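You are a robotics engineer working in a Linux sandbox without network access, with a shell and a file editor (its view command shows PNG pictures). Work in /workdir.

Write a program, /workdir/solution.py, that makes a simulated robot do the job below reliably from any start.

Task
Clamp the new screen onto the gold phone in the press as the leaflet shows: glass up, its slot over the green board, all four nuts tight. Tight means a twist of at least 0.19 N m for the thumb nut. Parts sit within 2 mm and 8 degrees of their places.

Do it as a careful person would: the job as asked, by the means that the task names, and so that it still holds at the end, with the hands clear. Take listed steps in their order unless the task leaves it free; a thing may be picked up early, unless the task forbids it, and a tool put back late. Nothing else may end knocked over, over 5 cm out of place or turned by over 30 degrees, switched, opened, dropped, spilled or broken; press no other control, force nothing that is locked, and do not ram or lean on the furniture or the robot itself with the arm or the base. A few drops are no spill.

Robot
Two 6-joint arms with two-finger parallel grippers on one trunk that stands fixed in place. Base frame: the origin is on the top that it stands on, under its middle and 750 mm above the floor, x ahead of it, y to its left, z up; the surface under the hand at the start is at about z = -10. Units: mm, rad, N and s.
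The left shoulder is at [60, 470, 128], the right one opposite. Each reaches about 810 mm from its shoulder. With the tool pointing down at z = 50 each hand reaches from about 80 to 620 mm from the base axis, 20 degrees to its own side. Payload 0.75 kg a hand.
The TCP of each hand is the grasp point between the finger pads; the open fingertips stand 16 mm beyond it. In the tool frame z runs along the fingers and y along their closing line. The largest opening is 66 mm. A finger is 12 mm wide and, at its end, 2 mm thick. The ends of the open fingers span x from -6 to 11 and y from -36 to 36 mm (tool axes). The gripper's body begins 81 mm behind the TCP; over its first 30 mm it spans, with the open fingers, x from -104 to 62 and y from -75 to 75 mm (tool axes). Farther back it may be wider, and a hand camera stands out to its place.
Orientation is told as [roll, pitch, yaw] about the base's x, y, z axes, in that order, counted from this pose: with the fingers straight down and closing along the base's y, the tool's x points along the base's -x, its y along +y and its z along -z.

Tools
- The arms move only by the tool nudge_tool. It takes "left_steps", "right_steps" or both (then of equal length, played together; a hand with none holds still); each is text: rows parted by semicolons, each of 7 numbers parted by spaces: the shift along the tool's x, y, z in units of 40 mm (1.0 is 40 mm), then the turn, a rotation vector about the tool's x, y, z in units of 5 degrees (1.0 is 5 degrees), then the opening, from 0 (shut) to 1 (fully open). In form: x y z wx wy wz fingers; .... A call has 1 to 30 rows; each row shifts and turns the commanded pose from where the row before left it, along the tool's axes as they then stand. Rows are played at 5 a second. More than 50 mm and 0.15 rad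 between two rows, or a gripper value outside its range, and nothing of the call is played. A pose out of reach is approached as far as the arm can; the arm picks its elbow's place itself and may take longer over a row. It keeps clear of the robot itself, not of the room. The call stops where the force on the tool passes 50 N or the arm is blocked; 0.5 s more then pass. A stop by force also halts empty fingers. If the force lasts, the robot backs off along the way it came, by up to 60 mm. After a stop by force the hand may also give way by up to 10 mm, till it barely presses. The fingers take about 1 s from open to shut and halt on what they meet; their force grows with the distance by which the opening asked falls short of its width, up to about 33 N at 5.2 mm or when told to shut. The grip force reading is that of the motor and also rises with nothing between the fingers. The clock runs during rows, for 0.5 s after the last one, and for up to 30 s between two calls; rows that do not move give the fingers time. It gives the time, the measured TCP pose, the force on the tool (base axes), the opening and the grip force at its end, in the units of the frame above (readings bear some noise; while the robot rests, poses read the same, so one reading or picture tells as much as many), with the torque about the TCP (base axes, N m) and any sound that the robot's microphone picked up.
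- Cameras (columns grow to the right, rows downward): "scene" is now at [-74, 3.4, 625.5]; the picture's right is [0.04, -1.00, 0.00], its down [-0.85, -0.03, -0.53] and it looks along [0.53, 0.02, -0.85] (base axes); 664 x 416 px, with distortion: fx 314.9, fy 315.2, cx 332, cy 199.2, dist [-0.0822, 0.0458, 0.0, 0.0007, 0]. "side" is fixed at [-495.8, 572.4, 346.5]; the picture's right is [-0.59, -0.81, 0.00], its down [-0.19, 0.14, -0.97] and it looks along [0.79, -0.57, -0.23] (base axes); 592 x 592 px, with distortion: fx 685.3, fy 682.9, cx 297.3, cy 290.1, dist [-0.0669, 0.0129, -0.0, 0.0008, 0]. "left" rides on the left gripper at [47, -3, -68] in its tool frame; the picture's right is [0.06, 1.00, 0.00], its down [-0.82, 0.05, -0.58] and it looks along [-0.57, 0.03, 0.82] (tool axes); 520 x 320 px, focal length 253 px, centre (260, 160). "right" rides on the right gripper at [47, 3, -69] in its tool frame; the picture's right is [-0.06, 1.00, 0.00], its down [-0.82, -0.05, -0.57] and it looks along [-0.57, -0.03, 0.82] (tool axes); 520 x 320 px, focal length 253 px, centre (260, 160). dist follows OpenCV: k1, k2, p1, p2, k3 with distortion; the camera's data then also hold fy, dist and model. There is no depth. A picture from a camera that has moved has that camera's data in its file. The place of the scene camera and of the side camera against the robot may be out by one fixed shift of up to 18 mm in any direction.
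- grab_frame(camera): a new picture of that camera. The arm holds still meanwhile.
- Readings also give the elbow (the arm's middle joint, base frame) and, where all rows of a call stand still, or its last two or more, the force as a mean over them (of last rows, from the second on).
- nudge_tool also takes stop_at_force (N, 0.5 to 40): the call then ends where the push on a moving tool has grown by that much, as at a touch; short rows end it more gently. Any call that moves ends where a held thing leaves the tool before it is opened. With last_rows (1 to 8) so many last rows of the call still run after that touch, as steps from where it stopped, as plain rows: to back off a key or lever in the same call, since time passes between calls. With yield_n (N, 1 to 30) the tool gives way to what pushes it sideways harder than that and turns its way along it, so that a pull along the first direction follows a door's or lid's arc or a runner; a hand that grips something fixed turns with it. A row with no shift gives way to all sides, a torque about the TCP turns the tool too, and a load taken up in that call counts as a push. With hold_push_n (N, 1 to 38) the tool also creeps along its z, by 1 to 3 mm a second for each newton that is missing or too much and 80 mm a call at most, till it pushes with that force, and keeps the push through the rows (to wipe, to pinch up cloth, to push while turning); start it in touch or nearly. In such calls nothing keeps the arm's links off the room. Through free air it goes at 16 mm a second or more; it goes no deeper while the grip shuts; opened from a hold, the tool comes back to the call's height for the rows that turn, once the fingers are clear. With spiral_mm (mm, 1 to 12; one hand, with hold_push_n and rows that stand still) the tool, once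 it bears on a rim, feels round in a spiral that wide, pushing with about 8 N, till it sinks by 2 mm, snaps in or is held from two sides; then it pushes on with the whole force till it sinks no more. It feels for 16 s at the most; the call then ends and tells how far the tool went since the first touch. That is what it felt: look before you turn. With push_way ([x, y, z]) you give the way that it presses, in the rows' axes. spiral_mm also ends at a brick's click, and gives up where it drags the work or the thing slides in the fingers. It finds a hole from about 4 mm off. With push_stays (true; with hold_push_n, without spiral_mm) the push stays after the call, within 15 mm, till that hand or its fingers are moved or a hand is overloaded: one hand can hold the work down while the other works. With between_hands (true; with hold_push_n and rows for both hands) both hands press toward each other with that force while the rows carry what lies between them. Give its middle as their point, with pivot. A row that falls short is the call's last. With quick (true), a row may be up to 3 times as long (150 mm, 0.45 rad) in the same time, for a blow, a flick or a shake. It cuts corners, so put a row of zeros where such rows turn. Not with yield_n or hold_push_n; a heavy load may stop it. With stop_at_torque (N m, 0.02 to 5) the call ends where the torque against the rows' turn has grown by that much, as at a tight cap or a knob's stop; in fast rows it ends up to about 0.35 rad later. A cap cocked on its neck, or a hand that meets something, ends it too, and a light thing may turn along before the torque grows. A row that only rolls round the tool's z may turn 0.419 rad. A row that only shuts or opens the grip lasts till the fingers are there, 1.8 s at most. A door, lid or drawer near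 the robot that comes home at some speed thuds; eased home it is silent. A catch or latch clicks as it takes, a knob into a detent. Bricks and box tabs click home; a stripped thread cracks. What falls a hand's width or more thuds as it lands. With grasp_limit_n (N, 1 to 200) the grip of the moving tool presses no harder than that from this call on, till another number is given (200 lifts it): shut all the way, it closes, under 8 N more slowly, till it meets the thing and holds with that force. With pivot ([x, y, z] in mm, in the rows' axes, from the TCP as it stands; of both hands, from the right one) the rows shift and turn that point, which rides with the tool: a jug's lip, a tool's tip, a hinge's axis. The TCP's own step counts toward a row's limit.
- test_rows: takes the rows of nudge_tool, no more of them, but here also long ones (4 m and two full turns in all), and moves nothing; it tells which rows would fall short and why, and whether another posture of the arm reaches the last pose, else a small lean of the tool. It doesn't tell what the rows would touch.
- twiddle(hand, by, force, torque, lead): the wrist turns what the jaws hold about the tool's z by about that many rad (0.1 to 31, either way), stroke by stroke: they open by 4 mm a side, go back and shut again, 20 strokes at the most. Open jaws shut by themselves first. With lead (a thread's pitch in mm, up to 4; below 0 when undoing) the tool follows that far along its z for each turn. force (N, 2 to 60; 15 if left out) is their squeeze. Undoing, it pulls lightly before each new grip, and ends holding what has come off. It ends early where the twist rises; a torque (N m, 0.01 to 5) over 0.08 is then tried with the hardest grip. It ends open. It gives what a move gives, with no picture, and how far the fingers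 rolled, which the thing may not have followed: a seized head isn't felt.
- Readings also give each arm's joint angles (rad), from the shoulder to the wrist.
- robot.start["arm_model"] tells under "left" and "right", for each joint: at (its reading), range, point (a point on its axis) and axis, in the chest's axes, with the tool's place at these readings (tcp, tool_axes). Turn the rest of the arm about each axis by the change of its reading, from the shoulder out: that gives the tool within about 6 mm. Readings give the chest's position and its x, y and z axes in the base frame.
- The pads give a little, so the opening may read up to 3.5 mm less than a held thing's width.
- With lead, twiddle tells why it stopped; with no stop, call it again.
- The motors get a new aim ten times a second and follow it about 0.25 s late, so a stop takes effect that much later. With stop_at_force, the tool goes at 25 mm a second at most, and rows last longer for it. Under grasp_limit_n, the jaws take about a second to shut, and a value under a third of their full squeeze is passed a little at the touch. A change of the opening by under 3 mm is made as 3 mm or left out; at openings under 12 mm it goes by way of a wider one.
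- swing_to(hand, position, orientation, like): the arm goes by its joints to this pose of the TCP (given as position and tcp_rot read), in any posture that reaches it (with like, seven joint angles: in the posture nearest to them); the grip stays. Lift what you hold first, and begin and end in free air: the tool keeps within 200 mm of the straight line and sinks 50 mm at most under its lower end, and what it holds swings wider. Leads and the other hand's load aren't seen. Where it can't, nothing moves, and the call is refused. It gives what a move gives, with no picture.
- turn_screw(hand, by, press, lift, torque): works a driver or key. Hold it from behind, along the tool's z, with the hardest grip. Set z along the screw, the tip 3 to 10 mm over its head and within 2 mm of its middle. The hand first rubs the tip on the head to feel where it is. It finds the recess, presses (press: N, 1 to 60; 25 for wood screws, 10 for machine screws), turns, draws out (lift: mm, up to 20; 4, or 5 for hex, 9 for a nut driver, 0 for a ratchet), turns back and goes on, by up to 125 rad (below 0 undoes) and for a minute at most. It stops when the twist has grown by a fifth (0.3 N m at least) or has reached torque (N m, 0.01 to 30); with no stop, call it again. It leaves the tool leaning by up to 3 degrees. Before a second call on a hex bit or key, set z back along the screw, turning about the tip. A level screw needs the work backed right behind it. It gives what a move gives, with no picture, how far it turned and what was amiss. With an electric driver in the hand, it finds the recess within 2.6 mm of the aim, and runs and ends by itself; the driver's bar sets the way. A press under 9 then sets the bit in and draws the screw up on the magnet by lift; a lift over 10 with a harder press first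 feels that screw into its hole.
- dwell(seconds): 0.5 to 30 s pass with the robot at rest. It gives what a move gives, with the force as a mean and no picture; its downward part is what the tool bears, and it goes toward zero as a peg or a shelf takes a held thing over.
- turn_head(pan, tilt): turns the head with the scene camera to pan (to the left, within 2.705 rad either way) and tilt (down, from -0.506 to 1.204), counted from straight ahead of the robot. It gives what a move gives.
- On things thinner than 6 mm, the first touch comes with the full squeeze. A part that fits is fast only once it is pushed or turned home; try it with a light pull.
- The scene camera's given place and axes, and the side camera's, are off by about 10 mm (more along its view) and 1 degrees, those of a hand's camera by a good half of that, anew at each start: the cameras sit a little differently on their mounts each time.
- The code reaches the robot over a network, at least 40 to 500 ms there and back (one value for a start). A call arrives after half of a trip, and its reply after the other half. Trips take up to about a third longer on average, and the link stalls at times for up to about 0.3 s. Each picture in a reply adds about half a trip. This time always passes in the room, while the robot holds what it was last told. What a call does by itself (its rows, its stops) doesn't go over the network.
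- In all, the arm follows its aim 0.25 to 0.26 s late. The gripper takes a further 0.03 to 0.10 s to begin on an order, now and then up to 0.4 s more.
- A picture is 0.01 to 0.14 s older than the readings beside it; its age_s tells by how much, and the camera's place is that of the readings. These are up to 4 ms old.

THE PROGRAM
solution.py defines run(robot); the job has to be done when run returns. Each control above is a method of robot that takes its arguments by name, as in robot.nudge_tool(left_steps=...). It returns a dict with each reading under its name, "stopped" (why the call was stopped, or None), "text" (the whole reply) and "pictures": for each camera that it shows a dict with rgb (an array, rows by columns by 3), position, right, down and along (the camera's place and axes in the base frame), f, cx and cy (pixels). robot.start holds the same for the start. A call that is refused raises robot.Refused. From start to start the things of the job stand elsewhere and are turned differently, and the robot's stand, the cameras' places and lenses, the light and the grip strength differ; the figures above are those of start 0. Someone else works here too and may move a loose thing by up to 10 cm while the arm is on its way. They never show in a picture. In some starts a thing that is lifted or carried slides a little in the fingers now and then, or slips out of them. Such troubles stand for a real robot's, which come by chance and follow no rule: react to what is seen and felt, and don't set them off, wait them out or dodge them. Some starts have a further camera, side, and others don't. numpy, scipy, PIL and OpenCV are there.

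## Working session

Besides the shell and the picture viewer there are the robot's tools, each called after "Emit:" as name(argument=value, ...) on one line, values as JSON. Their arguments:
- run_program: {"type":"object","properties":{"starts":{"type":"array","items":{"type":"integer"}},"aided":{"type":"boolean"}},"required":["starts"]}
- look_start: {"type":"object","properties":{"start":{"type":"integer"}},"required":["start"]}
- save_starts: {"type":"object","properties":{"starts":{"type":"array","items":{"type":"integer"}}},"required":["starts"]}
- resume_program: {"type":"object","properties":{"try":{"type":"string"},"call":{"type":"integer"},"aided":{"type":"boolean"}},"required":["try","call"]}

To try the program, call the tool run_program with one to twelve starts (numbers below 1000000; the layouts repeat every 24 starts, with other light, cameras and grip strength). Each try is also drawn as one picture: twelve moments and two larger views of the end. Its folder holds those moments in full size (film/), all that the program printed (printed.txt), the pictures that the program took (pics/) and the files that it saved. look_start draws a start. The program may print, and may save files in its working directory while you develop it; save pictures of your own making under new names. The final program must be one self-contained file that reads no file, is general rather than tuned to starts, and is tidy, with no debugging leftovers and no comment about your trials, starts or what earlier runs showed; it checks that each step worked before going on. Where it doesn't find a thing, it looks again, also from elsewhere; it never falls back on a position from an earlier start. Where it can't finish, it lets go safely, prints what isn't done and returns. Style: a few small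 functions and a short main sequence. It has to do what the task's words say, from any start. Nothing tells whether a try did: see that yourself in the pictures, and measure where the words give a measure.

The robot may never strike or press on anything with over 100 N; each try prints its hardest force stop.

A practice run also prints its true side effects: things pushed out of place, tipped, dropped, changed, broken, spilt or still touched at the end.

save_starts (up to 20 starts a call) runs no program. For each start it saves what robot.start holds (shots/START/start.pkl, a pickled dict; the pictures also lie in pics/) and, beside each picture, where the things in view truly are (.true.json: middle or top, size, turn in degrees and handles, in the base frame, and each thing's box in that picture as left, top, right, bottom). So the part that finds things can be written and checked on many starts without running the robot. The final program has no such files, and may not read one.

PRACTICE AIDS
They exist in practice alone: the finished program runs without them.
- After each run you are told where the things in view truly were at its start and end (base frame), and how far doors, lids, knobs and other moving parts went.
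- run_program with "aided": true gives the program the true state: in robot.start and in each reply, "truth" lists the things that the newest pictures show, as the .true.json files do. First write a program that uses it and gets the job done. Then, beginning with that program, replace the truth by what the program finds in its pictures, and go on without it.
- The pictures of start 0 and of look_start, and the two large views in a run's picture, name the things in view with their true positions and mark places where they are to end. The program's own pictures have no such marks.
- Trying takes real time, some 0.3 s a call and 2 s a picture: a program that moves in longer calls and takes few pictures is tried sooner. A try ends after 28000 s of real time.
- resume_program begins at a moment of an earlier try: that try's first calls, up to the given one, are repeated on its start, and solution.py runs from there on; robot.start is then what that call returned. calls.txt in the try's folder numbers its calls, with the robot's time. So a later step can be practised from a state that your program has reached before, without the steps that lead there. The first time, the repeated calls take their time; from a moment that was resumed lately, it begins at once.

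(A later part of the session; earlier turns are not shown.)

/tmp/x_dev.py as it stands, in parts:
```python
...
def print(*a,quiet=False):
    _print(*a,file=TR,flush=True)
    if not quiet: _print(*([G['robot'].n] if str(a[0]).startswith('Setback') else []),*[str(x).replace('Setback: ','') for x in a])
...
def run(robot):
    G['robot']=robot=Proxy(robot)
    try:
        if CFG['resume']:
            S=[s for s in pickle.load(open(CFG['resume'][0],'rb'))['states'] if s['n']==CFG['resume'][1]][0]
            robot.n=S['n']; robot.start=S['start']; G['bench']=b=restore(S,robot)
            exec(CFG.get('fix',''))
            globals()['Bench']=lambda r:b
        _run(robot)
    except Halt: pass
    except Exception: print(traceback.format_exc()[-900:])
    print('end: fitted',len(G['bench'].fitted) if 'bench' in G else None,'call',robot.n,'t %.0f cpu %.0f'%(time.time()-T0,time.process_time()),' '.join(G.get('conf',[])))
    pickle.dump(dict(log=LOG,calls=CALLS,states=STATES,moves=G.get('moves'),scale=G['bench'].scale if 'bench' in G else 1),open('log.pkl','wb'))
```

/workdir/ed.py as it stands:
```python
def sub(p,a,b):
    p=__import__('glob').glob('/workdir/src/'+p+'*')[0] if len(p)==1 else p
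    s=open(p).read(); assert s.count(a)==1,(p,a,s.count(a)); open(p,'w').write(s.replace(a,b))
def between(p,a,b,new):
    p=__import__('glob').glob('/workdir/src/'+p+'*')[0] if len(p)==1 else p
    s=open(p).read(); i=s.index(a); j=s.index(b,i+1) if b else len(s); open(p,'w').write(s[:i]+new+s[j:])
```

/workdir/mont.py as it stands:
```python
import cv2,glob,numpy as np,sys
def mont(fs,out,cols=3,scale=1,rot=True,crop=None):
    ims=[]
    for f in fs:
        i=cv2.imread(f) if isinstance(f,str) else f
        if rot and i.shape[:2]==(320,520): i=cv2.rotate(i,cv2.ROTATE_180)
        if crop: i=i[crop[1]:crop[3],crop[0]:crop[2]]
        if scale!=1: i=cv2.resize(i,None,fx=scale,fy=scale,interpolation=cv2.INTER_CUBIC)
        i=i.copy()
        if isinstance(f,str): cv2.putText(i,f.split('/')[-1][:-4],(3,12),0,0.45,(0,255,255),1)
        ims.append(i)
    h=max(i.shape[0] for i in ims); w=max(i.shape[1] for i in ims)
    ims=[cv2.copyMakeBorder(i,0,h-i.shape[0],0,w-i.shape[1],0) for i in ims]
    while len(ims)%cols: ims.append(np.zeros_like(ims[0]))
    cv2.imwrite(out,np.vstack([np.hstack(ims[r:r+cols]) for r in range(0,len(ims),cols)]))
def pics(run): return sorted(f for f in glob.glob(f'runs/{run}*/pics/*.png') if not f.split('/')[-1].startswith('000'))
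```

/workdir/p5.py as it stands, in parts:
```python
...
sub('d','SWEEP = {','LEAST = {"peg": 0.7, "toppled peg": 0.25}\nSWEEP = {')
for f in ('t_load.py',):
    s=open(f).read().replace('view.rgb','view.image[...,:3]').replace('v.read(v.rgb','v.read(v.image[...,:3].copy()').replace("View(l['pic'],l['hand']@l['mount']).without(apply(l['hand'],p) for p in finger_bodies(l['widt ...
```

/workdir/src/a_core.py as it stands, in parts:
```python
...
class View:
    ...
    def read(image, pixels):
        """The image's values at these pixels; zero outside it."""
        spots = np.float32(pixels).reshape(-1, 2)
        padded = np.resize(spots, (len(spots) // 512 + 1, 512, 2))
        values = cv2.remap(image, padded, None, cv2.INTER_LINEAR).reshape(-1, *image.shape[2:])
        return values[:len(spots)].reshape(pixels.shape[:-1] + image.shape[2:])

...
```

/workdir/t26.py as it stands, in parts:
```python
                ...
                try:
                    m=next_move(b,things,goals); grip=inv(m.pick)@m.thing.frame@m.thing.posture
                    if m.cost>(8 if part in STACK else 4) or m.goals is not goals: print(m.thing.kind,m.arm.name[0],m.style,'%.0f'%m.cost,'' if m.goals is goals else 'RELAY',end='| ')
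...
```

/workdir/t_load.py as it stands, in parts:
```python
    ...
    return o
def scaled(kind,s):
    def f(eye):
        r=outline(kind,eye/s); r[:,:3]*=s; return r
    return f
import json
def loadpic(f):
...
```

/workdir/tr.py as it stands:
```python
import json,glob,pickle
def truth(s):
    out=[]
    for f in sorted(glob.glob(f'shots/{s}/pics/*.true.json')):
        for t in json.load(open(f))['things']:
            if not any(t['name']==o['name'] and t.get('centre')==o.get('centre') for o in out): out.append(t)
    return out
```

Emit:
run_program(starts=[25,28,29,30,31,32,33,34,35,36,42,46])

```text
start 25: the program ran to its end; ended at 18 s after 16 calls; force stops 0; side effects: none; picture: runs/040_start25/film.png
truly, at the start (base frame, mm): press base middle [211.0, -217.0, 37.0], turned 5.0 degrees; brass peg middle [361.0, 48.0, 25.0], turned 147.0 degrees; brass peg middle [370.0, -60.0, 19.0], turned -156.0 degrees; brass peg middle [335.0, -34.0, 19.0], turned -43.0 degrees; brass peg middle [406.0, -243.0, 19.0], turned 1.0 degrees; brass peg middle [349.0, -206.0, 19.0], turned -97.0 degrees; brass peg middle [297.0, 102.0, 19.0], turned 158.0 degrees; gold phone middle [317.0, -346.0, 4.0], turned -14.0 degrees; new screen middle [339.0, -448.0, 12.0], turned 0.0 degrees; blue rubber pad middle [177.0, -592.0, 3.0], turned 63.0 degrees; pressure plate middle [518.0, -446.0, 5.0], turned 12.0 degrees; red clamp bar middle [462.0, -123.0, 5.0], turned -149.0 degrees; red clamp bar middle [468.0, -323.0, 5.0], turned 32.0 degrees; yellow washer middle [461.0, 6.0, 3.0], turned -158.0 degrees; yellow washer middle [144.0, 42.0, 3.0], turned -31.0 degrees; yellow washer middle [368.0, 46.0, 3.0], turned -106.0 degrees
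truly, at the end (base frame, mm): press base middle [211.0, -217.0, 37.0], turned 5.0 degrees; brass peg middle [361.0, 48.0, 25.0], turned 147.0 degrees; brass peg middle [370.0, -60.0, 19.0], turned -156.0 degrees; brass peg middle [335.0, -34.0, 19.0], turned -43.0 degrees; brass peg middle [406.0, -243.0, 19.0], turned 1.0 degrees; brass peg middle [349.0, -206.0, 19.0], turned -97.0 degrees; brass peg middle [297.0, 102.0, 19.0], turned 158.0 degrees; gold phone middle [317.0, -346.0, 4.0], turned -14.0 degrees; new screen middle [339.0, -448.0, 12.0], turned 0.0 degrees; blue rubber pad middle [177.0, -592.0, 3.0], turned 63.0 degrees; pressure plate middle [518.0, -446.0, 5.0], turned 12.0 degrees; red clamp bar middle [462.0, -123.0, 5.0], turned -149.0 degrees; red clamp bar middle [468.0, -323.0, 5.0], turned 32.0 degrees; yellow washer middle [461.0, 6.0, 3.0], turned -158.0 degrees; yellow washer middle [144.0, 42.0, 3.0], turned -31.0 degrees; yellow washer middle [368.0, 46.0, 3.0], turned -106.0 degrees
ution.py", line 745, in calibrate
    frame = sight_press(view, -5)[0]
            ~~~~~~~~~~~^^^^^^^^^^
  File "solution.py", line 647, in sight_press
    for guess in likely_poses(view, "press", scale, lambda x, y: table, 10, 2):
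                 ~~~~~~~~~~~~^^^^^^^^^^^^^^^^^^^^^^^^^^^^^^^^^^^^^^^^^^^^^^^^^
  File "solution.py", line 626, in likely_poses
    return distinct(view.match(scaled(kind, scale), eye, places, yaws, 0.8 * step), count)
                    ~~~~~~~~~~^^^^^^^^^^^^^^^^^^^^^^^^^^^^^^^^^^^^^^^^^^^^^^^^^^^^
  File "solution.py", line 337, in match
    rows = shape(eye)
  File "solution.py", line 595, in <lambda>
    return lambda eye: outline(kind, eye / scale) * np.r_[np.ones(3) * scale, np.ones(6)]
                       ~~~~~~~~~~~~~~~~~~~~~~~~~~~^~~~~~~~~~~~~~~~~~~~~~~~~~~~~~~~~~~~~~~
ValueError: operands could not be broadcast together with shapes (280,10) (9,) 

end: fitted None call 16 t 14 cpu 1

start 28: the program ran to its end; ended at 19 s after 16 calls; force stops 0; side effects: none; picture: runs/040_start28/film.png
truly, at the start (base frame, mm): press base middle [245.0, -78.0, 29.0], turned -95.0 degrees; brass peg middle [429.0, 153.0, 10.0], turned -156.0 degrees; brass peg middle [128.0, 207.0, 10.0], turned -93.0 degrees; brass peg middle [332.0, 102.0, 10.0], turned 103.0 degrees; brass peg middle [100.0, 74.0, 10.0], turned 91.0 degrees; brass peg middle [369.0, 1.0, 10.0], turned -179.0 degrees; brass peg middle [322.0, 151.0, 10.0], turned -160.0 degrees; gold phone middle [325.0, -245.0, -5.0], turned -27.0 degrees; new screen middle [126.0, -258.0, 3.0], turned -3.0 degrees; blue rubber pad middle [210.0, -558.0, -6.0], turned -91.0 degrees; pressure plate middle [408.0, -482.0, -4.0], turned -1.0 degrees; red clamp bar middle [365.0, -105.0, -4.0], turned -8.0 degrees; red clamp bar middle [64.0, -112.0, -4.0], turned 65.0 degrees; yellow washer middle [295.0, 245.0, -6.0], turned -149.0 degrees; yellow washer middle [432.0, -66.0, -6.0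], turned -31.0 degrees; yellow washer middle [93.0, 13.0, -6.0], turned 161.0 degrees
truly, at the end (base frame, mm): press base middle [245.0, -78.0, 29.0], turned -95.0 degrees; brass peg middle [429.0, 153.0, 10.0], turned -156.0 degrees; brass peg middle [128.0, 207.0, 10.0], turned -93.0 degrees; brass peg middle [332.0, 102.0, 10.0], turned 103.0 degrees; brass peg middle [100.0, 74.0, 10.0], turned 91.0 degrees; brass peg middle [369.0, 1.0, 10.0], turned -179.0 degrees; brass peg middle [322.0, 151.0, 10.0], turned -160.0 degrees; gold phone middle [325.0, -245.0, -5.0], turned -27.0 degrees; new screen middle [126.0, -258.0, 3.0], turned -3.0 degrees; blue rubber pad middle [210.0, -558.0, -6.0], turned -91.0 degrees; pressure plate middle [408.0, -482.0, -4.0], turned -1.0 degrees; red clamp bar middle [365.0, -105.0, -4.0], turned -8.0 degrees; red clamp bar middle [64.0, -112.0, -4.0], turned 65.0 degrees; yellow washer middle [295.0, 245.0, -6.0], turned -149.0 degrees; yellow washer middle [432.0, -66.0, -6.0], turned -31.0 degrees; yellow washer middle [93.0, 13.0, -6.0], turned 161.0 degrees
ution.py", line 745, in calibrate
    frame = sight_press(view, -5)[0]
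            ~~~~~~~~~~~^^^^^^^^^^
  File "solution.py", line 647, in sight_press
    for guess in likely_poses(view, "press", scale, lambda x, y: table, 10, 2):
                 ~~~~~~~~~~~~^^^^^^^^^^^^^^^^^^^^^^^^^^^^^^^^^^^^^^^^^^^^^^^^^
  File "solution.py", line 626, in likely_poses
    return distinct(view.match(scaled(kind, scale), eye, places, yaws, 0.8 * step), count)
                    ~~~~~~~~~~^^^^^^^^^^^^^^^^^^^^^^^^^^^^^^^^^^^^^^^^^^^^^^^^^^^^
  File "solution.py", line 337, in match
    rows = shape(eye)
  File "solution.py", line 595, in <lambda>
    return lambda eye: outline(kind, eye / scale) * np.r_[np.ones(3) * scale, np.ones(6)]
                       ~~~~~~~~~~~~~~~~~~~~~~~~~~~^~~~~~~~~~~~~~~~~~~~~~~~~~~~~~~~~~~~~~~
ValueError: operands could not be broadcast together with shapes (280,10) (9,) 

end: fitted None call 16 t 15 cpu 1

start 29: the program ran to its end; ended at 18 s after 16 calls; force stops 0; side effects: none; picture: runs/040_start29/film.png
truly, at the start (base frame, mm): press base middle [168.0, -61.0, 29.0], turned -109.0 degrees; brass peg middle [325.0, 94.0, 12.0], turned 51.0 degrees; brass peg middle [145.0, 133.0, 12.0], turned -81.0 degrees; brass peg middle [282.0, 250.0, 12.0], turned -31.0 degrees; brass peg middle [345.0, 59.0, 12.0], turned -115.0 degrees; brass peg middle [111.0, 272.0, 12.0], turned -16.0 degrees; brass peg middle [331.0, 203.0, 12.0], turned -160.0 degrees; gold phone middle [240.0, -216.0, -1.0], turned -5.0 degrees; new screen middle [242.0, -334.0, 7.0], turned -5.0 degrees; blue rubber pad middle [344.0, -465.0, -2.0], turned 47.0 degrees; pressure plate middle [519.0, -427.0, 0.0], turned -152.0 degrees; red clamp bar middle [43.0, -221.0, 0.0], turned 142.0 degrees; red clamp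 bar middle [380.0, -245.0, 0.0], turned -167.0 degrees; yellow washer middle [363.0, 163.0, -2.0], turned 100.0 degrees; yellow washer middle [296.0, -26.0, -2.0], turned 39.0 degrees; yellow washer middle [420.0, 183.0, -2.0], turned 132.0 degrees
truly, at the end (base frame, mm): press base middle [168.0, -61.0, 29.0], turned -109.0 degrees; brass peg middle [325.0, 94.0, 12.0], turned 51.0 degrees; brass peg middle [145.0, 133.0, 12.0], turned -81.0 degrees; brass peg middle [282.0, 250.0, 12.0], turned -31.0 degrees; brass peg middle [345.0, 59.0, 12.0], turned -115.0 degrees; brass peg middle [111.0, 272.0, 12.0], turned -16.0 degrees; brass peg middle [331.0, 203.0, 12.0], turned -160.0 degrees; gold phone middle [240.0, -216.0, -1.0], turned -5.0 degrees; new screen middle [242.0, -334.0, 7.0], turned -5.0 degrees; blue rubber pad middle [344.0, -465.0, -2.0], turned 47.0 degrees; pressure plate middle [519.0, -427.0, 0.0], turned -152.0 degrees; red clamp bar middle [43.0, -221.0, 0.0], turned 142.0 degrees; red clamp bar middle [380.0, -245.0, 0.0], turned -167.0 degrees; yellow washer middle [363.0, 163.0, -2.0], turned 100.0 degrees; yellow washer middle [296.0, -26.0, -2.0], turned 39.0 degrees; yellow washer middle [420.0, 183.0, -2.0], turned 132.0 degrees
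ution.py", line 745, in calibrate
    frame = sight_press(view, -5)[0]
            ~~~~~~~~~~~^^^^^^^^^^
  File "solution.py", line 647, in sight_press
    for guess in likely_poses(view, "press", scale, lambda x, y: table, 10, 2):
                 ~~~~~~~~~~~~^^^^^^^^^^^^^^^^^^^^^^^^^^^^^^^^^^^^^^^^^^^^^^^^^
  File "solution.py", line 626, in likely_poses
    return distinct(view.match(scaled(kind, scale), eye, places, yaws, 0.8 * step), count)
                    ~~~~~~~~~~^^^^^^^^^^^^^^^^^^^^^^^^^^^^^^^^^^^^^^^^^^^^^^^^^^^^
  File "solution.py", line 337, in match
    rows = shape(eye)
  File "solution.py", line 595, in <lambda>
    return lambda eye: outline(kind, eye / scale) * np.r_[np.ones(3) * scale, np.ones(6)]
                       ~~~~~~~~~~~~~~~~~~~~~~~~~~~^~~~~~~~~~~~~~~~~~~~~~~~~~~~~~~~~~~~~~~
ValueError: operands could not be broadcast together with shapes (280,10) (9,) 

end: fitted None call 16 t 14 cpu 1

start 30: the program ran to its end; ended at 18 s after 16 calls; force stops 0; side effects: none; picture: runs/040_start30/film.png
truly, at the start (base frame, mm): press base middle [258.0, -45.0, 32.0], turned 5.0 degrees; brass peg middle [322.0, 207.0, 15.0], turned 165.0 degrees; brass peg middle [407.0, -41.0, 15.0], turned -118.0 degrees; brass peg middle [419.0, 301.0, 15.0], turned 149.0 degrees; brass peg middle [371.0, 32.0, 15.0], turned 150.0 degrees; brass peg middle [476.0, -90.0, 15.0], turned 154.0 degrees; brass peg middle [338.0, 65.0, 15.0], turned 84.0 degrees; gold phone middle [175.0, -193.0, 2.0], turned -139.0 degrees; new screen middle [235.0, -317.0, 11.0], turned 3.0 degrees; blue rubber pad middle [308.0, -542.0, 1.0], turned 59.0 degrees; pressure plate middle [415.0, -454.0, 3.0], turned 100.0 degrees; red clamp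 bar middle [415.0, -167.0, 3.0], turned -1.0 degrees; red clamp bar middle [468.0, -302.0, 3.0], turned -113.0 degrees; yellow washer middle [173.0, 237.0, 1.0], turned -22.0 degrees; yellow washer middle [410.0, 178.0, 1.0], turned -94.0 degrees; yellow washer middle [401.0, 112.0, 1.0], turned -142.0 degrees
truly, at the end (base frame, mm): press base middle [258.0, -45.0, 32.0], turned 5.0 degrees; brass peg middle [322.0, 207.0, 15.0], turned 165.0 degrees; brass peg middle [407.0, -41.0, 15.0], turned -118.0 degrees; brass peg middle [419.0, 301.0, 15.0], turned 149.0 degrees; brass peg middle [371.0, 32.0, 15.0], turned 150.0 degrees; brass peg middle [476.0, -90.0, 15.0], turned 154.0 degrees; brass peg middle [338.0, 65.0, 15.0], turned 84.0 degrees; gold phone middle [175.0, -193.0, 2.0], turned -139.0 degrees; new screen middle [235.0, -317.0, 11.0], turned 3.0 degrees; blue rubber pad middle [308.0, -542.0, 1.0], turned 59.0 degrees; pressure plate middle [415.0, -454.0, 3.0], turned 100.0 degrees; red clamp bar middle [415.0, -167.0, 3.0], turned -1.0 degrees; red clamp bar middle [468.0, -302.0, 3.0], turned -113.0 degrees; yellow washer middle [173.0, 237.0, 1.0], turned -22.0 degrees; yellow washer middle [410.0, 178.0, 1.0], turned -94.0 degrees; yellow washer middle [401.0, 112.0, 1.0], turned -142.0 degrees
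ution.py", line 745, in calibrate
    frame = sight_press(view, -5)[0]
            ~~~~~~~~~~~^^^^^^^^^^
  File "solution.py", line 647, in sight_press
    for guess in likely_poses(view, "press", scale, lambda x, y: table, 10, 2):
                 ~~~~~~~~~~~~^^^^^^^^^^^^^^^^^^^^^^^^^^^^^^^^^^^^^^^^^^^^^^^^^
  File "solution.py", line 626, in likely_poses
    return distinct(view.match(scaled(kind, scale), eye, places, yaws, 0.8 * step), count)
                    ~~~~~~~~~~^^^^^^^^^^^^^^^^^^^^^^^^^^^^^^^^^^^^^^^^^^^^^^^^^^^^
  File "solution.py", line 337, in match
    rows = shape(eye)
  File "solution.py", line 595, in <lambda>
    return lambda eye: outline(kind, eye / scale) * np.r_[np.ones(3) * scale, np.ones(6)]
                       ~~~~~~~~~~~~~~~~~~~~~~~~~~~^~~~~~~~~~~~~~~~~~~~~~~~~~~~~~~~~~~~~~~
ValueError: operands could not be broadcast together with shapes (280,10) (9,) 

end: fitted None call 16 t 14 cpu 1

start 31: the program ran to its end; ended at 23 s after 16 calls; force stops 0; side effects: none; picture: runs/040_start31/film.png
truly, at the start (base frame, mm): press base middle [275.0, -86.0, 37.0], turned -98.0 degrees; brass peg middle [132.0, -196.0, 18.0], turned 50.0 degrees; brass peg middle [169.0, 45.0, 18.0], turned 120.0 degrees; brass peg middle [357.0, 94.0, 18.0], turned -45.0 degrees; brass peg middle [400.0, 111.0, 18.0], turned 163.0 degrees; brass peg middle [142.0, 114.0, 18.0], turned 112.0 degrees; brass peg middle [354.0, -223.0, 18.0], turned 138.0 degrees; gold phone middle [40.0, -139.0, 4.0], turned -83.0 degrees; new screen middle [206.0, -330.0, 12.0], turned 6.0 degrees; blue rubber pad middle [248.0, -496.0, 3.0], turned 109.0 degrees; pressure plate middle [516.0, -495.0, 5.0], turned -145.0 degrees; red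 clamp bar middle [381.0, -95.0, 5.0], turned -6.0 degrees; red clamp bar middle [408.0, -281.0, 5.0], turned -1.0 degrees; yellow washer middle [219.0, -232.0, 3.0], turned 89.0 degrees; yellow washer middle [92.0, 190.0, 3.0], turned 60.0 degrees; yellow washer middle [289.0, 221.0, 3.0], turned -103.0 degrees
truly, at the end (base frame, mm): press base middle [275.0, -86.0, 37.0], turned -98.0 degrees; brass peg middle [132.0, -196.0, 18.0], turned 50.0 degrees; brass peg middle [169.0, 45.0, 18.0], turned 120.0 degrees; brass peg middle [357.0, 94.0, 18.0], turned -45.0 degrees; brass peg middle [400.0, 111.0, 18.0], turned 163.0 degrees; brass peg middle [142.0, 114.0, 18.0], turned 112.0 degrees; brass peg middle [354.0, -223.0, 18.0], turned 138.0 degrees; gold phone middle [40.0, -139.0, 4.0], turned -83.0 degrees; new screen middle [206.0, -330.0, 12.0], turned 6.0 degrees; blue rubber pad middle [248.0, -496.0, 3.0], turned 109.0 degrees; pressure plate middle [516.0, -495.0, 5.0], turned -145.0 degrees; red clamp bar middle [381.0, -95.0, 5.0], turned -6.0 degrees; red clamp bar middle [408.0, -281.0, 5.0], turned -1.0 degrees; yellow washer middle [219.0, -232.0, 3.0], turned 89.0 degrees; yellow washer middle [92.0, 190.0, 3.0], turned 60.0 degrees; yellow washer middle [289.0, 221.0, 3.0], turned -103.0 degrees
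ution.py", line 745, in calibrate
    frame = sight_press(view, -5)[0]
            ~~~~~~~~~~~^^^^^^^^^^
  File "solution.py", line 647, in sight_press
    for guess in likely_poses(view, "press", scale, lambda x, y: table, 10, 2):
                 ~~~~~~~~~~~~^^^^^^^^^^^^^^^^^^^^^^^^^^^^^^^^^^^^^^^^^^^^^^^^^
  File "solution.py", line 626, in likely_poses
    return distinct(view.match(scaled(kind, scale), eye, places, yaws, 0.8 * step), count)
                    ~~~~~~~~~~^^^^^^^^^^^^^^^^^^^^^^^^^^^^^^^^^^^^^^^^^^^^^^^^^^^^
  File "solution.py", line 337, in match
    rows = shape(eye)
  File "solution.py", line 595, in <lambda>
    return lambda eye: outline(kind, eye / scale) * np.r_[np.ones(3) * scale, np.ones(6)]
                       ~~~~~~~~~~~~~~~~~~~~~~~~~~~^~~~~~~~~~~~~~~~~~~~~~~~~~~~~~~~~~~~~~~
ValueError: operands could not be broadcast together with shapes (280,10) (9,) 

end: fitted None call 16 t 17 cpu 1

start 32: the program ran to its end; ended at 20 s after 16 calls; force stops 0; side effects: none; picture: runs/040_start32/film.png
truly, at the start (base frame, mm): press base middle [288.0, -22.0, 31.0], turned -91.0 degrees; brass peg middle [474.0, 194.0, 14.0], turned 121.0 degrees; brass peg middle [404.0, -67.0, 14.0], turned 38.0 degrees; brass peg middle [180.0, -59.0, 14.0], turned 40.0 degrees; brass peg middle [148.0, 68.0, 14.0], turned -78.0 degrees; brass peg middle [351.0, 161.0, 14.0], turned -115.0 degrees; brass peg middle [355.0, 103.0, 14.0], turned -170.0 degrees; gold phone middle [350.0, -178.0, 1.0], turned -13.0 degrees; new screen middle [224.0, -317.0, 9.0], turned 36.0 degrees; blue rubber pad middle [259.0, -457.0, 0.0], turned 161.0 degrees; pressure plate middle [485.0, -408.0, 1.0], turned -52.0 degrees; red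 clamp bar middle [417.0, 8.0, 1.0], turned -135.0 degrees; red clamp bar middle [84.0, -138.0, 1.0], turned 151.0 degrees; yellow washer middle [338.0, -253.0, 0.0], turned -33.0 degrees; yellow washer middle [359.0, 317.0, 0.0], turned -115.0 degrees; yellow washer middle [445.0, 153.0, 0.0], turned 160.0 degrees
truly, at the end (base frame, mm): press base middle [288.0, -22.0, 31.0], turned -91.0 degrees; brass peg middle [474.0, 194.0, 14.0], turned 121.0 degrees; brass peg middle [404.0, -67.0, 14.0], turned 38.0 degrees; brass peg middle [180.0, -59.0, 14.0], turned 40.0 degrees; brass peg middle [148.0, 68.0, 14.0], turned -78.0 degrees; brass peg middle [351.0, 161.0, 14.0], turned -115.0 degrees; brass peg middle [355.0, 103.0, 14.0], turned -170.0 degrees; gold phone middle [350.0, -178.0, 1.0], turned -13.0 degrees; new screen middle [224.0, -317.0, 9.0], turned 36.0 degrees; blue rubber pad middle [259.0, -457.0, 0.0], turned 161.0 degrees; pressure plate middle [485.0, -408.0, 1.0], turned -52.0 degrees; red clamp bar middle [417.0, 8.0, 1.0], turned -135.0 degrees; red clamp bar middle [84.0, -138.0, 1.0], turned 151.0 degrees; yellow washer middle [338.0, -253.0, 0.0], turned -33.0 degrees; yellow washer middle [359.0, 317.0, 0.0], turned -115.0 degrees; yellow washer middle [445.0, 153.0, 0.0], turned 160.0 degrees
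ution.py", line 745, in calibrate
    frame = sight_press(view, -5)[0]
            ~~~~~~~~~~~^^^^^^^^^^
  File "solution.py", line 647, in sight_press
    for guess in likely_poses(view, "press", scale, lambda x, y: table, 10, 2):
                 ~~~~~~~~~~~~^^^^^^^^^^^^^^^^^^^^^^^^^^^^^^^^^^^^^^^^^^^^^^^^^
  File "solution.py", line 626, in likely_poses
    return distinct(view.match(scaled(kind, scale), eye, places, yaws, 0.8 * step), count)
                    ~~~~~~~~~~^^^^^^^^^^^^^^^^^^^^^^^^^^^^^^^^^^^^^^^^^^^^^^^^^^^^
  File "solution.py", line 337, in match
    rows = shape(eye)
  File "solution.py", line 595, in <lambda>
    return lambda eye: outline(kind, eye / scale) * np.r_[np.ones(3) * scale, np.ones(6)]
                       ~~~~~~~~~~~~~~~~~~~~~~~~~~~^~~~~~~~~~~~~~~~~~~~~~~~~~~~~~~~~~~~~~~
ValueError: operands could not be broadcast together with shapes (280,10) (9,) 

end: fitted None call 16 t 15 cpu 2

start 33: the program ran to its end; ended at 19 s after 16 calls; force stops 0; side effects: none; picture: runs/040_start33/film.png
truly, at the start (base frame, mm): press base middle [263.0, -115.0, 33.0], turned -92.0 degrees; brass peg middle [182.0, 129.0, 14.0], turned 165.0 degrees; brass peg middle [427.0, 139.0, 14.0], turned -117.0 degrees; brass peg middle [101.0, 29.0, 14.0], turned -163.0 degrees; brass peg middle [160.0, 93.0, 14.0], turned -137.0 degrees; brass peg middle [399.0, 32.0, 14.0], turned -15.0 degrees; brass peg middle [361.0, -121.0, 14.0], turned 4.0 degrees; gold phone middle [357.0, -282.0, -1.0], turned 128.0 degrees; new screen middle [158.0, -283.0, 6.0], turned 9.0 degrees; blue rubber pad middle [273.0, -496.0, -2.0], turned -17.0 degrees; pressure plate middle [430.0, -539.0, 0.0], turned -143.0 degrees; red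 clamp bar middle [446.0, -346.0, 0.0], turned 179.0 degrees; red clamp bar middle [410.0, -64.0, 0.0], turned -72.0 degrees; yellow washer middle [108.0, 114.0, -2.0], turned 114.0 degrees; yellow washer middle [378.0, 207.0, -2.0], turned -59.0 degrees; yellow washer middle [446.0, 192.0, -2.0], turned -122.0 degrees
truly, at the end (base frame, mm): press base middle [263.0, -115.0, 33.0], turned -92.0 degrees; brass peg middle [182.0, 129.0, 14.0], turned 165.0 degrees; brass peg middle [427.0, 139.0, 14.0], turned -117.0 degrees; brass peg middle [101.0, 29.0, 14.0], turned -163.0 degrees; brass peg middle [160.0, 93.0, 14.0], turned -137.0 degrees; brass peg middle [399.0, 32.0, 14.0], turned -15.0 degrees; brass peg middle [361.0, -121.0, 14.0], turned 4.0 degrees; gold phone middle [357.0, -282.0, -1.0], turned 128.0 degrees; new screen middle [158.0, -283.0, 6.0], turned 9.0 degrees; blue rubber pad middle [273.0, -496.0, -2.0], turned -17.0 degrees; pressure plate middle [430.0, -539.0, 0.0], turned -143.0 degrees; red clamp bar middle [446.0, -346.0, 0.0], turned 179.0 degrees; red clamp bar middle [410.0, -64.0, 0.0], turned -72.0 degrees; yellow washer middle [108.0, 114.0, -2.0], turned 114.0 degrees; yellow washer middle [378.0, 207.0, -2.0], turned -59.0 degrees; yellow washer middle [446.0, 192.0, -2.0], turned -122.0 degrees
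ution.py", line 745, in calibrate
    frame = sight_press(view, -5)[0]
            ~~~~~~~~~~~^^^^^^^^^^
  File "solution.py", line 647, in sight_press
    for guess in likely_poses(view, "press", scale, lambda x, y: table, 10, 2):
                 ~~~~~~~~~~~~^^^^^^^^^^^^^^^^^^^^^^^^^^^^^^^^^^^^^^^^^^^^^^^^^
  File "solution.py", line 626, in likely_poses
    return distinct(view.match(scaled(kind, scale), eye, places, yaws, 0.8 * step), count)
                    ~~~~~~~~~~^^^^^^^^^^^^^^^^^^^^^^^^^^^^^^^^^^^^^^^^^^^^^^^^^^^^
  File "solution.py", line 337, in match
    rows = shape(eye)
  File "solution.py", line 595, in <lambda>
    return lambda eye: outline(kind, eye / scale) * np.r_[np.ones(3) * scale, np.ones(6)]
                       ~~~~~~~~~~~~~~~~~~~~~~~~~~~^~~~~~~~~~~~~~~~~~~~~~~~~~~~~~~~~~~~~~~
ValueError: operands could not be broadcast together with shapes (280,10) (9,) 

end: fitted None call 16 t 15 cpu 2

start 34: the program ran to its end; ended at 20 s after 16 calls; force stops 0; side effects: none; picture: runs/040_start34/film.png
truly, at the start (base frame, mm): press base middle [287.0, 31.0, 31.0], turned -85.0 degrees; brass peg middle [304.0, 224.0, 14.0], turned 170.0 degrees; brass peg middle [167.0, 130.0, 14.0], turned 42.0 degrees; brass peg middle [148.0, -57.0, 14.0], turned -174.0 degrees; brass peg middle [442.0, 164.0, 14.0], turned 46.0 degrees; brass peg middle [199.0, -3.0, 14.0], turned -155.0 degrees; brass peg middle [322.0, 335.0, 14.0], turned -109.0 degrees; gold phone middle [235.0, -147.0, 0.0], turned -4.0 degrees; new screen middle [405.0, -193.0, 9.0], turned 26.0 degrees; blue rubber pad middle [168.0, -331.0, -1.0], turned 26.0 degrees; pressure plate middle [487.0, -346.0, 1.0], turned -153.0 degrees; red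 clamp bar middle [400.0, 73.0, 1.0], turned 40.0 degrees; red clamp bar middle [381.0, -107.0, 1.0], turned 78.0 degrees; yellow washer middle [384.0, 212.0, -1.0], turned 4.0 degrees; yellow washer middle [59.0, 304.0, -1.0], turned -68.0 degrees; yellow washer middle [158.0, -18.0, -1.0], turned -59.0 degrees
truly, at the end (base frame, mm): press base middle [287.0, 31.0, 31.0], turned -85.0 degrees; brass peg middle [304.0, 224.0, 14.0], turned 170.0 degrees; brass peg middle [167.0, 130.0, 14.0], turned 42.0 degrees; brass peg middle [148.0, -57.0, 14.0], turned -174.0 degrees; brass peg middle [442.0, 164.0, 14.0], turned 46.0 degrees; brass peg middle [199.0, -3.0, 14.0], turned -155.0 degrees; brass peg middle [322.0, 335.0, 14.0], turned -109.0 degrees; gold phone middle [235.0, -147.0, 0.0], turned -4.0 degrees; new screen middle [405.0, -193.0, 9.0], turned 26.0 degrees; blue rubber pad middle [168.0, -331.0, -1.0], turned 26.0 degrees; pressure plate middle [487.0, -346.0, 1.0], turned -153.0 degrees; red clamp bar middle [400.0, 73.0, 1.0], turned 40.0 degrees; red clamp bar middle [381.0, -107.0, 1.0], turned 78.0 degrees; yellow washer middle [384.0, 212.0, -1.0], turned 4.0 degrees; yellow washer middle [59.0, 304.0, -1.0], turned -68.0 degrees; yellow washer middle [158.0, -18.0, -1.0], turned -59.0 degrees
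ution.py", line 745, in calibrate
    frame = sight_press(view, -5)[0]
            ~~~~~~~~~~~^^^^^^^^^^
  File "solution.py", line 647, in sight_press
    for guess in likely_poses(view, "press", scale, lambda x, y: table, 10, 2):
                 ~~~~~~~~~~~~^^^^^^^^^^^^^^^^^^^^^^^^^^^^^^^^^^^^^^^^^^^^^^^^^
  File "solution.py", line 626, in likely_poses
    return distinct(view.match(scaled(kind, scale), eye, places, yaws, 0.8 * step), count)
                    ~~~~~~~~~~^^^^^^^^^^^^^^^^^^^^^^^^^^^^^^^^^^^^^^^^^^^^^^^^^^^^
  File "solution.py", line 337, in match
    rows = shape(eye)
  File "solution.py", line 595, in <lambda>
    return lambda eye: outline(kind, eye / scale) * np.r_[np.ones(3) * scale, np.ones(6)]
                       ~~~~~~~~~~~~~~~~~~~~~~~~~~~^~~~~~~~~~~~~~~~~~~~~~~~~~~~~~~~~~~~~~~
ValueError: operands could not be broadcast together with shapes (280,10) (9,) 

end: fitted None call 16 t 15 cpu 1

start 35: the program ran to its end; ended at 22 s after 16 calls; force stops 0; side effects: none; picture: runs/040_start35/film.png
truly, at the start (base frame, mm): press base middle [286.0, -55.0, 34.0], turned -96.0 degrees; brass peg middle [372.0, 201.0, 17.0], turned 140.0 degrees; brass peg middle [434.0, 183.0, 17.0], turned 23.0 degrees; brass peg middle [361.0, 324.0, 17.0], turned -31.0 degrees; brass peg middle [421.0, 240.0, 17.0], turned 142.0 degrees; brass peg middle [167.0, -65.0, 17.0], turned 153.0 degrees; brass peg middle [360.0, 274.0, 17.0], turned 95.0 degrees; gold phone middle [288.0, -218.0, 3.0], turned 174.0 degrees; new screen middle [363.0, -332.0, 11.0], turned -13.0 degrees; blue rubber pad middle [236.0, -452.0, 2.0], turned -129.0 degrees; pressure plate middle [521.0, -481.0, 4.0], turned 35.0 degrees; red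 clamp bar middle [134.0, -165.0, 4.0], turned 156.0 degrees; red clamp bar middle [425.0, -146.0, 4.0], turned 161.0 degrees; yellow washer middle [395.0, -233.0, 2.0], turned 33.0 degrees; yellow washer middle [392.0, -38.0, 2.0], turned 37.0 degrees; yellow washer middle [444.0, 29.0, 2.0], turned 151.0 degrees
truly, at the end (base frame, mm): press base middle [286.0, -55.0, 34.0], turned -96.0 degrees; brass peg middle [372.0, 201.0, 17.0], turned 140.0 degrees; brass peg middle [434.0, 183.0, 17.0], turned 23.0 degrees; brass peg middle [361.0, 324.0, 17.0], turned -31.0 degrees; brass peg middle [421.0, 240.0, 17.0], turned 142.0 degrees; brass peg middle [167.0, -65.0, 17.0], turned 153.0 degrees; brass peg middle [360.0, 274.0, 17.0], turned 95.0 degrees; gold phone middle [288.0, -218.0, 3.0], turned 174.0 degrees; new screen middle [363.0, -332.0, 11.0], turned -13.0 degrees; blue rubber pad middle [236.0, -452.0, 2.0], turned -129.0 degrees; pressure plate middle [521.0, -481.0, 4.0], turned 35.0 degrees; red clamp bar middle [134.0, -165.0, 4.0], turned 156.0 degrees; red clamp bar middle [425.0, -146.0, 4.0], turned 161.0 degrees; yellow washer middle [395.0, -233.0, 2.0], turned 33.0 degrees; yellow washer middle [392.0, -38.0, 2.0], turned 37.0 degrees; yellow washer middle [444.0, 29.0, 2.0], turned 151.0 degrees
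ution.py", line 745, in calibrate
    frame = sight_press(view, -5)[0]
            ~~~~~~~~~~~^^^^^^^^^^
  File "solution.py", line 647, in sight_press
    for guess in likely_poses(view, "press", scale, lambda x, y: table, 10, 2):
                 ~~~~~~~~~~~~^^^^^^^^^^^^^^^^^^^^^^^^^^^^^^^^^^^^^^^^^^^^^^^^^
  File "solution.py", line 626, in likely_poses
    return distinct(view.match(scaled(kind, scale), eye, places, yaws, 0.8 * step), count)
                    ~~~~~~~~~~^^^^^^^^^^^^^^^^^^^^^^^^^^^^^^^^^^^^^^^^^^^^^^^^^^^^
  File "solution.py", line 337, in match
    rows = shape(eye)
  File "solution.py", line 595, in <lambda>
    return lambda eye: outline(kind, eye / scale) * np.r_[np.ones(3) * scale, np.ones(6)]
                       ~~~~~~~~~~~~~~~~~~~~~~~~~~~^~~~~~~~~~~~~~~~~~~~~~~~~~~~~~~~~~~~~~~
ValueError: operands could not be broadcast together with shapes (280,10) (9,) 

end: fitted None call 16 t 17 cpu 1

start 36: the program ran to its end; ended at 20 s after 16 calls; force stops 0; side effects: none; picture: runs/040_start36/film.png
truly, at the start (base frame, mm): press base middle [254.0, -18.0, 31.0], turned -90.0 degrees; brass peg middle [302.0, 374.0, 12.0], turned -161.0 degrees; brass peg middle [324.0, 211.0, 12.0], turned -137.0 degrees; brass peg middle [112.0, 212.0, 12.0], turned 175.0 degrees; brass peg middle [269.0, 341.0, 12.0], turned 164.0 degrees; brass peg middle [312.0, 93.0, 12.0], turned 161.0 degrees; brass peg middle [144.0, 16.0, 12.0], turned 93.0 degrees; gold phone middle [65.0, -163.0, -3.0], turned -126.0 degrees; new screen middle [236.0, -192.0, 5.0], turned -9.0 degrees; blue rubber pad middle [326.0, -425.0, -4.0], turned 86.0 degrees; pressure plate middle [516.0, -262.0, -2.0], turned -56.0 degrees; red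 clamp bar middle [413.0, -25.0, -2.0], turned -106.0 degrees; red clamp bar middle [379.0, -216.0, -2.0], turned 6.0 degrees; yellow washer middle [387.0, 153.0, -4.0], turned -165.0 degrees; yellow washer middle [93.0, -35.0, -4.0], turned -74.0 degrees; yellow washer middle [331.0, 137.0, -4.0], turned -38.0 degrees
truly, at the end (base frame, mm): press base middle [254.0, -18.0, 31.0], turned -90.0 degrees; brass peg middle [302.0, 374.0, 12.0], turned -161.0 degrees; brass peg middle [324.0, 211.0, 12.0], turned -137.0 degrees; brass peg middle [112.0, 212.0, 12.0], turned 175.0 degrees; brass peg middle [269.0, 341.0, 12.0], turned 164.0 degrees; brass peg middle [312.0, 93.0, 12.0], turned 161.0 degrees; brass peg middle [144.0, 16.0, 12.0], turned 93.0 degrees; gold phone middle [65.0, -163.0, -3.0], turned -126.0 degrees; new screen middle [236.0, -192.0, 5.0], turned -9.0 degrees; blue rubber pad middle [326.0, -425.0, -4.0], turned 86.0 degrees; pressure plate middle [516.0, -262.0, -2.0], turned -56.0 degrees; red clamp bar middle [413.0, -25.0, -2.0], turned -106.0 degrees; red clamp bar middle [379.0, -216.0, -2.0], turned 6.0 degrees; yellow washer middle [387.0, 153.0, -4.0], turned -165.0 degrees; yellow washer middle [93.0, -35.0, -4.0], turned -74.0 degrees; yellow washer middle [331.0, 137.0, -4.0], turned -38.0 degrees
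ution.py", line 745, in calibrate
    frame = sight_press(view, -5)[0]
            ~~~~~~~~~~~^^^^^^^^^^
  File "solution.py", line 647, in sight_press
    for guess in likely_poses(view, "press", scale, lambda x, y: table, 10, 2):
                 ~~~~~~~~~~~~^^^^^^^^^^^^^^^^^^^^^^^^^^^^^^^^^^^^^^^^^^^^^^^^^
  File "solution.py", line 626, in likely_poses
    return distinct(view.match(scaled(kind, scale), eye, places, yaws, 0.8 * step), count)
                    ~~~~~~~~~~^^^^^^^^^^^^^^^^^^^^^^^^^^^^^^^^^^^^^^^^^^^^^^^^^^^^
  File "solution.py", line 337, in match
    rows = shape(eye)
  File "solution.py", line 595, in <lambda>
    return lambda eye: outline(kind, eye / scale) * np.r_[np.ones(3) * scale, np.ones(6)]
                       ~~~~~~~~~~~~~~~~~~~~~~~~~~~^~~~~~~~~~~~~~~~~~~~~~~~~~~~~~~~~~~~~~~
ValueError: operands could not be broadcast together with shapes (280,10) (9,) 

end: fitted None call 16 t 16 cpu 1

start 42: the program ran to its end; ended at 23 s after 16 calls; force stops 0; side effects: none; picture: runs/040_start42/film.png
truly, at the start (base frame, mm): press base middle [301.0, -6.0, 29.0], turned -94.0 degrees; brass peg middle [197.0, 16.0, 12.0], turned -109.0 degrees; brass peg middle [393.0, 119.0, 12.0], turned -128.0 degrees; brass peg middle [397.0, 183.0, 12.0], turned -22.0 degrees; brass peg middle [414.0, 37.0, 12.0], turned 122.0 degrees; brass peg middle [111.0, -113.0, 12.0], turned -22.0 degrees; brass peg middle [359.0, 229.0, 12.0], turned -145.0 degrees; gold phone middle [261.0, -157.0, -1.0], turned 3.0 degrees; new screen middle [322.0, -271.0, 7.0], turned 23.0 degrees; blue rubber pad middle [349.0, -463.0, -2.0], turned 71.0 degrees; pressure plate middle [489.0, -351.0, 0.0], turned -48.0 degrees; red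 clamp bar middle [423.0, -49.0, 0.0], turned 13.0 degrees; red clamp bar middle [138.0, -255.0, 0.0], turned 34.0 degrees; yellow washer middle [369.0, -144.0, -2.0], turned 76.0 degrees; yellow washer middle [439.0, 163.0, -2.0], turned -15.0 degrees; yellow washer middle [276.0, 355.0, -2.0], turned 168.0 degrees
truly, at the end (base frame, mm): press base middle [301.0, -6.0, 29.0], turned -94.0 degrees; brass peg middle [197.0, 16.0, 12.0], turned -109.0 degrees; brass peg middle [393.0, 119.0, 12.0], turned -128.0 degrees; brass peg middle [397.0, 183.0, 12.0], turned -22.0 degrees; brass peg middle [414.0, 37.0, 12.0], turned 122.0 degrees; brass peg middle [111.0, -113.0, 12.0], turned -22.0 degrees; brass peg middle [359.0, 229.0, 12.0], turned -145.0 degrees; gold phone middle [261.0, -157.0, -1.0], turned 3.0 degrees; new screen middle [322.0, -271.0, 7.0], turned 23.0 degrees; blue rubber pad middle [349.0, -463.0, -2.0], turned 71.0 degrees; pressure plate middle [489.0, -351.0, 0.0], turned -48.0 degrees; red clamp bar middle [423.0, -49.0, 0.0], turned 13.0 degrees; red clamp bar middle [138.0, -255.0, 0.0], turned 34.0 degrees; yellow washer middle [369.0, -144.0, -2.0], turned 76.0 degrees; yellow washer middle [439.0, 163.0, -2.0], turned -15.0 degrees; yellow washer middle [276.0, 355.0, -2.0], turned 168.0 degrees
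ution.py", line 745, in calibrate
    frame = sight_press(view, -5)[0]
            ~~~~~~~~~~~^^^^^^^^^^
  File "solution.py", line 647, in sight_press
    for guess in likely_poses(view, "press", scale, lambda x, y: table, 10, 2):
                 ~~~~~~~~~~~~^^^^^^^^^^^^^^^^^^^^^^^^^^^^^^^^^^^^^^^^^^^^^^^^^
  File "solution.py", line 626, in likely_poses
    return distinct(view.match(scaled(kind, scale), eye, places, yaws, 0.8 * step), count)
                    ~~~~~~~~~~^^^^^^^^^^^^^^^^^^^^^^^^^^^^^^^^^^^^^^^^^^^^^^^^^^^^
  File "solution.py", line 337, in match
    rows = shape(eye)
  File "solution.py", line 595, in <lambda>
    return lambda eye: outline(kind, eye / scale) * np.r_[np.ones(3) * scale, np.ones(6)]
                       ~~~~~~~~~~~~~~~~~~~~~~~~~~~^~~~~~~~~~~~~~~~~~~~~~~~~~~~~~~~~~~~~~~
ValueError: operands could not be broadcast together with shapes (280,10) (9,) 

end: fitted None call 16 t 16 cpu 1

start 46: the program ran to its end; ended at 18 s after 16 calls; force stops 0; side effects: none; picture: runs/040_start46/film.png
truly, at the start (base frame, mm): press base middle [294.0, 11.0, 30.0], turned -89.0 degrees; brass peg middle [400.0, 225.0, 11.0], turned -20.0 degrees; brass peg middle [403.0, 71.0, 11.0], turned -173.0 degrees; brass peg middle [92.0, 57.0, 11.0], turned -168.0 degrees; brass peg middle [179.0, 26.0, 11.0], turned 28.0 degrees; brass peg middle [88.0, 232.0, 11.0], turned -135.0 degrees; brass peg middle [357.0, 337.0, 11.0], turned 118.0 degrees; gold phone middle [158.0, -182.0, -4.0], turned -106.0 degrees; new screen middle [330.0, -265.0, 4.0], turned -21.0 degrees; blue rubber pad middle [267.0, -418.0, -5.0], turned 66.0 degrees; pressure plate middle [561.0, -345.0, -3.0], turned -119.0 degrees; red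 clamp bar middle [440.0, -6.0, -3.0], turned 0.0 degrees; red clamp bar middle [454.0, -198.0, -3.0], turned -11.0 degrees; yellow washer middle [181.0, 158.0, -5.0], turned 93.0 degrees; yellow washer middle [371.0, -130.0, -5.0], turned -120.0 degrees; yellow washer middle [334.0, 285.0, -5.0], turned 168.0 degrees
truly, at the end (base frame, mm): press base middle [294.0, 11.0, 30.0], turned -89.0 degrees; brass peg middle [400.0, 225.0, 11.0], turned -20.0 degrees; brass peg middle [403.0, 71.0, 11.0], turned -173.0 degrees; brass peg middle [92.0, 57.0, 11.0], turned -168.0 degrees; brass peg middle [179.0, 26.0, 11.0], turned 28.0 degrees; brass peg middle [88.0, 232.0, 11.0], turned -135.0 degrees; brass peg middle [357.0, 337.0, 11.0], turned 118.0 degrees; gold phone middle [158.0, -182.0, -4.0], turned -106.0 degrees; new screen middle [330.0, -265.0, 4.0], turned -21.0 degrees; blue rubber pad middle [267.0, -418.0, -5.0], turned 66.0 degrees; pressure plate middle [561.0, -345.0, -3.0], turned -119.0 degrees; red clamp bar middle [440.0, -6.0, -3.0], turned 0.0 degrees; red clamp bar middle [454.0, -198.0, -3.0], turned -11.0 degrees; yellow washer middle [181.0, 158.0, -5.0], turned 93.0 degrees; yellow washer middle [371.0, -130.0, -5.0], turned -120.0 degrees; yellow washer middle [334.0, 285.0, -5.0], turned 168.0 degrees
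ution.py", line 745, in calibrate
    frame = sight_press(view, -5)[0]
            ~~~~~~~~~~~^^^^^^^^^^
  File "solution.py", line 647, in sight_press
    for guess in likely_poses(view, "press", scale, lambda x, y: table, 10, 2):
                 ~~~~~~~~~~~~^^^^^^^^^^^^^^^^^^^^^^^^^^^^^^^^^^^^^^^^^^^^^^^^^
  File "solution.py", line 626, in likely_poses
    return distinct(view.match(scaled(kind, scale), eye, places, yaws, 0.8 * step), count)
                    ~~~~~~~~~~^^^^^^^^^^^^^^^^^^^^^^^^^^^^^^^^^^^^^^^^^^^^^^^^^^^^
  File "solution.py", line 337, in match
    rows = shape(eye)
  File "solution.py", line 595, in <lambda>
    return lambda eye: outline(kind, eye / scale) * np.r_[np.ones(3) * scale, np.ones(6)]
                       ~~~~~~~~~~~~~~~~~~~~~~~~~~~^~~~~~~~~~~~~~~~~~~~~~~~~~~~~~~~~~~~~~~
ValueError: operands could not be broadcast together with shapes (280,10) (9,) 

end: fitted None call 16 t 14 cpu 1
```

```bash
cd /workdir && python - <<'EOF'
from ed import *
sub('b','np.ones(6)]','np.ones(7)]')
between('t_load.py','def scaled(kind,s):','import json','')
EOF
sed -i 's/format_exc()\[-900:\]/format_exc()[-330:]); print(traceback.format_exc(),quiet=True/' x_dev.py; ./dev "stop=1"
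```

```text
1739 solution.py
```

Emit:
run_program(starts=[34])

```text
start 34: the program ran to its end; ended at 244 s after 121 calls; force stops 0; side effects: none; picture: runs/041_start34/film.png
truly, at the start (base frame, mm): press base middle [287.0, 31.0, 31.0], turned -85.0 degrees; brass peg middle [304.0, 224.0, 14.0], turned 170.0 degrees; brass peg middle [167.0, 130.0, 14.0], turned 42.0 degrees; brass peg middle [148.0, -57.0, 14.0], turned -174.0 degrees; brass peg middle [442.0, 164.0, 14.0], turned 46.0 degrees; brass peg middle [199.0, -3.0, 14.0], turned -155.0 degrees; brass peg middle [322.0, 335.0, 14.0], turned -109.0 degrees; gold phone middle [235.0, -147.0, 0.0], turned -4.0 degrees; new screen middle [405.0, -193.0, 9.0], turned 26.0 degrees; blue rubber pad middle [168.0, -331.0, -1.0], turned 26.0 degrees; pressure plate middle [487.0, -346.0, 1.0], turned -153.0 degrees; red clamp bar middle [400.0, 73.0, 1.0], turned 40.0 degrees; red clamp bar middle [381.0, -107.0, 1.0], turned 78.0 degrees; yellow washer middle [384.0, 212.0, -1.0], turned 4.0 degrees; yellow washer middle [59.0, 304.0, -1.0], turned -68.0 degrees; yellow washer middle [158.0, -18.0, -1.0], turned -59.0 degrees
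truly, at the end (base frame, mm): press base middle [287.0, 31.0, 31.0], turned -85.0 degrees; brass peg middle [304.0, 224.0, 14.0], turned 170.0 degrees; brass peg middle [280.0, 96.0, 17.0], turned 63.0 degrees; brass peg middle [148.0, -57.0, 14.0], turned -174.0 degrees; brass peg middle [442.0, 164.0, 14.0], turned 46.0 degrees; brass peg middle [199.0, -3.0, 14.0], turned -155.0 degrees; brass peg middle [322.0, 335.0, 14.0], turned -109.0 degrees; gold phone middle [235.0, -147.0, 0.0], turned -4.0 degrees; new screen middle [405.0, -193.0, 9.0], turned 26.0 degrees; blue rubber pad middle [168.0, -331.0, -1.0], turned 26.0 degrees; pressure plate middle [487.0, -346.0, 1.0], turned -153.0 degrees; red clamp bar middle [400.0, 73.0, 1.0], turned 40.0 degrees; red clamp bar middle [381.0, -107.0, 1.0], turned 78.0 degrees; yellow washer middle [384.0, 212.0, -1.0], turned 4.0 degrees; yellow washer middle [59.0, 304.0, -1.0], turned -68.0 degrees; yellow washer middle [158.0, -18.0, -1.0], turned -59.0 degrees
end: fitted 1 call 121 t 201 cpu 43
```

```bash
cd /workdir && sed -i 's/m.thing.frame@m.thing.posture/m.thing.upright()/' t26.py && python t26.py 0 7 14 && cat > lint.py <<'EOF'
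import ast,builtins,glob,re
src=''.join(open(f).read() for f in sorted(glob.glob('/workdir/src/*.py'))); t=ast.parse(src)
import symtable
g={};exec(src,g)
def walk(s):
    for y in s.get_symbols():
        if y.is_global() and y.is_referenced() and y.get_name() not in g and not hasattr(builtins,y.get_name()): print('undefined',s.get_name(),y.get_name())
    for c in s.get_children(): walk(c)
walk(symtable.symtable(src,'s','exec'))
defs={n.name for n in ast.walk(t) if isinstance(n,(ast.FunctionDef,ast.ClassDef))}|{k for k in g if k.isupper()}
for d in defs:
    if len(re.findall(r'\b'+d+r'\b',src))<2 and d not in('run','__init__'): print('unused',d)
stores={n.attr for n in ast.walk(t) if isinstance(n,ast.Attribute) and isinstance(n.ctx,ast.Store)}
for n in ast.walk(t):
    if isinstance(n,ast.Attribute) and isinstance(n.value,ast.Name) and n.value.id in('self','bench','arm','thing','load','view','nut') and n.attr not in stores|defs: print('attr?',n.value.id,n.attr,n.lineno)
print('long',[i+1 for i,l in enumerate(src.split('\n')) if len(l)>120])
EOF
python lint.py; ./dev "stop=99"
```

```text
0: toppled peg l (0.6, 0) 6 | peg l (0.3, 0) 5 | phone r (0, 0) 9 | 7s 34
7: peg l (-0.45, 0) 6 | washer l (-0.3, 0) 5 | 6s 75
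14: toppled peg l (0.45, 0) 11 | peg l (0.6, 0) 8 | peg l (0.72, 0) 11 | phone r (0, 0) 9 | 8s 52
undefined top z
undefined top x
undefined top y
undefined top part
undefined top height
undefined top kind
undefined top size
long [545]
1739 solution.py
```

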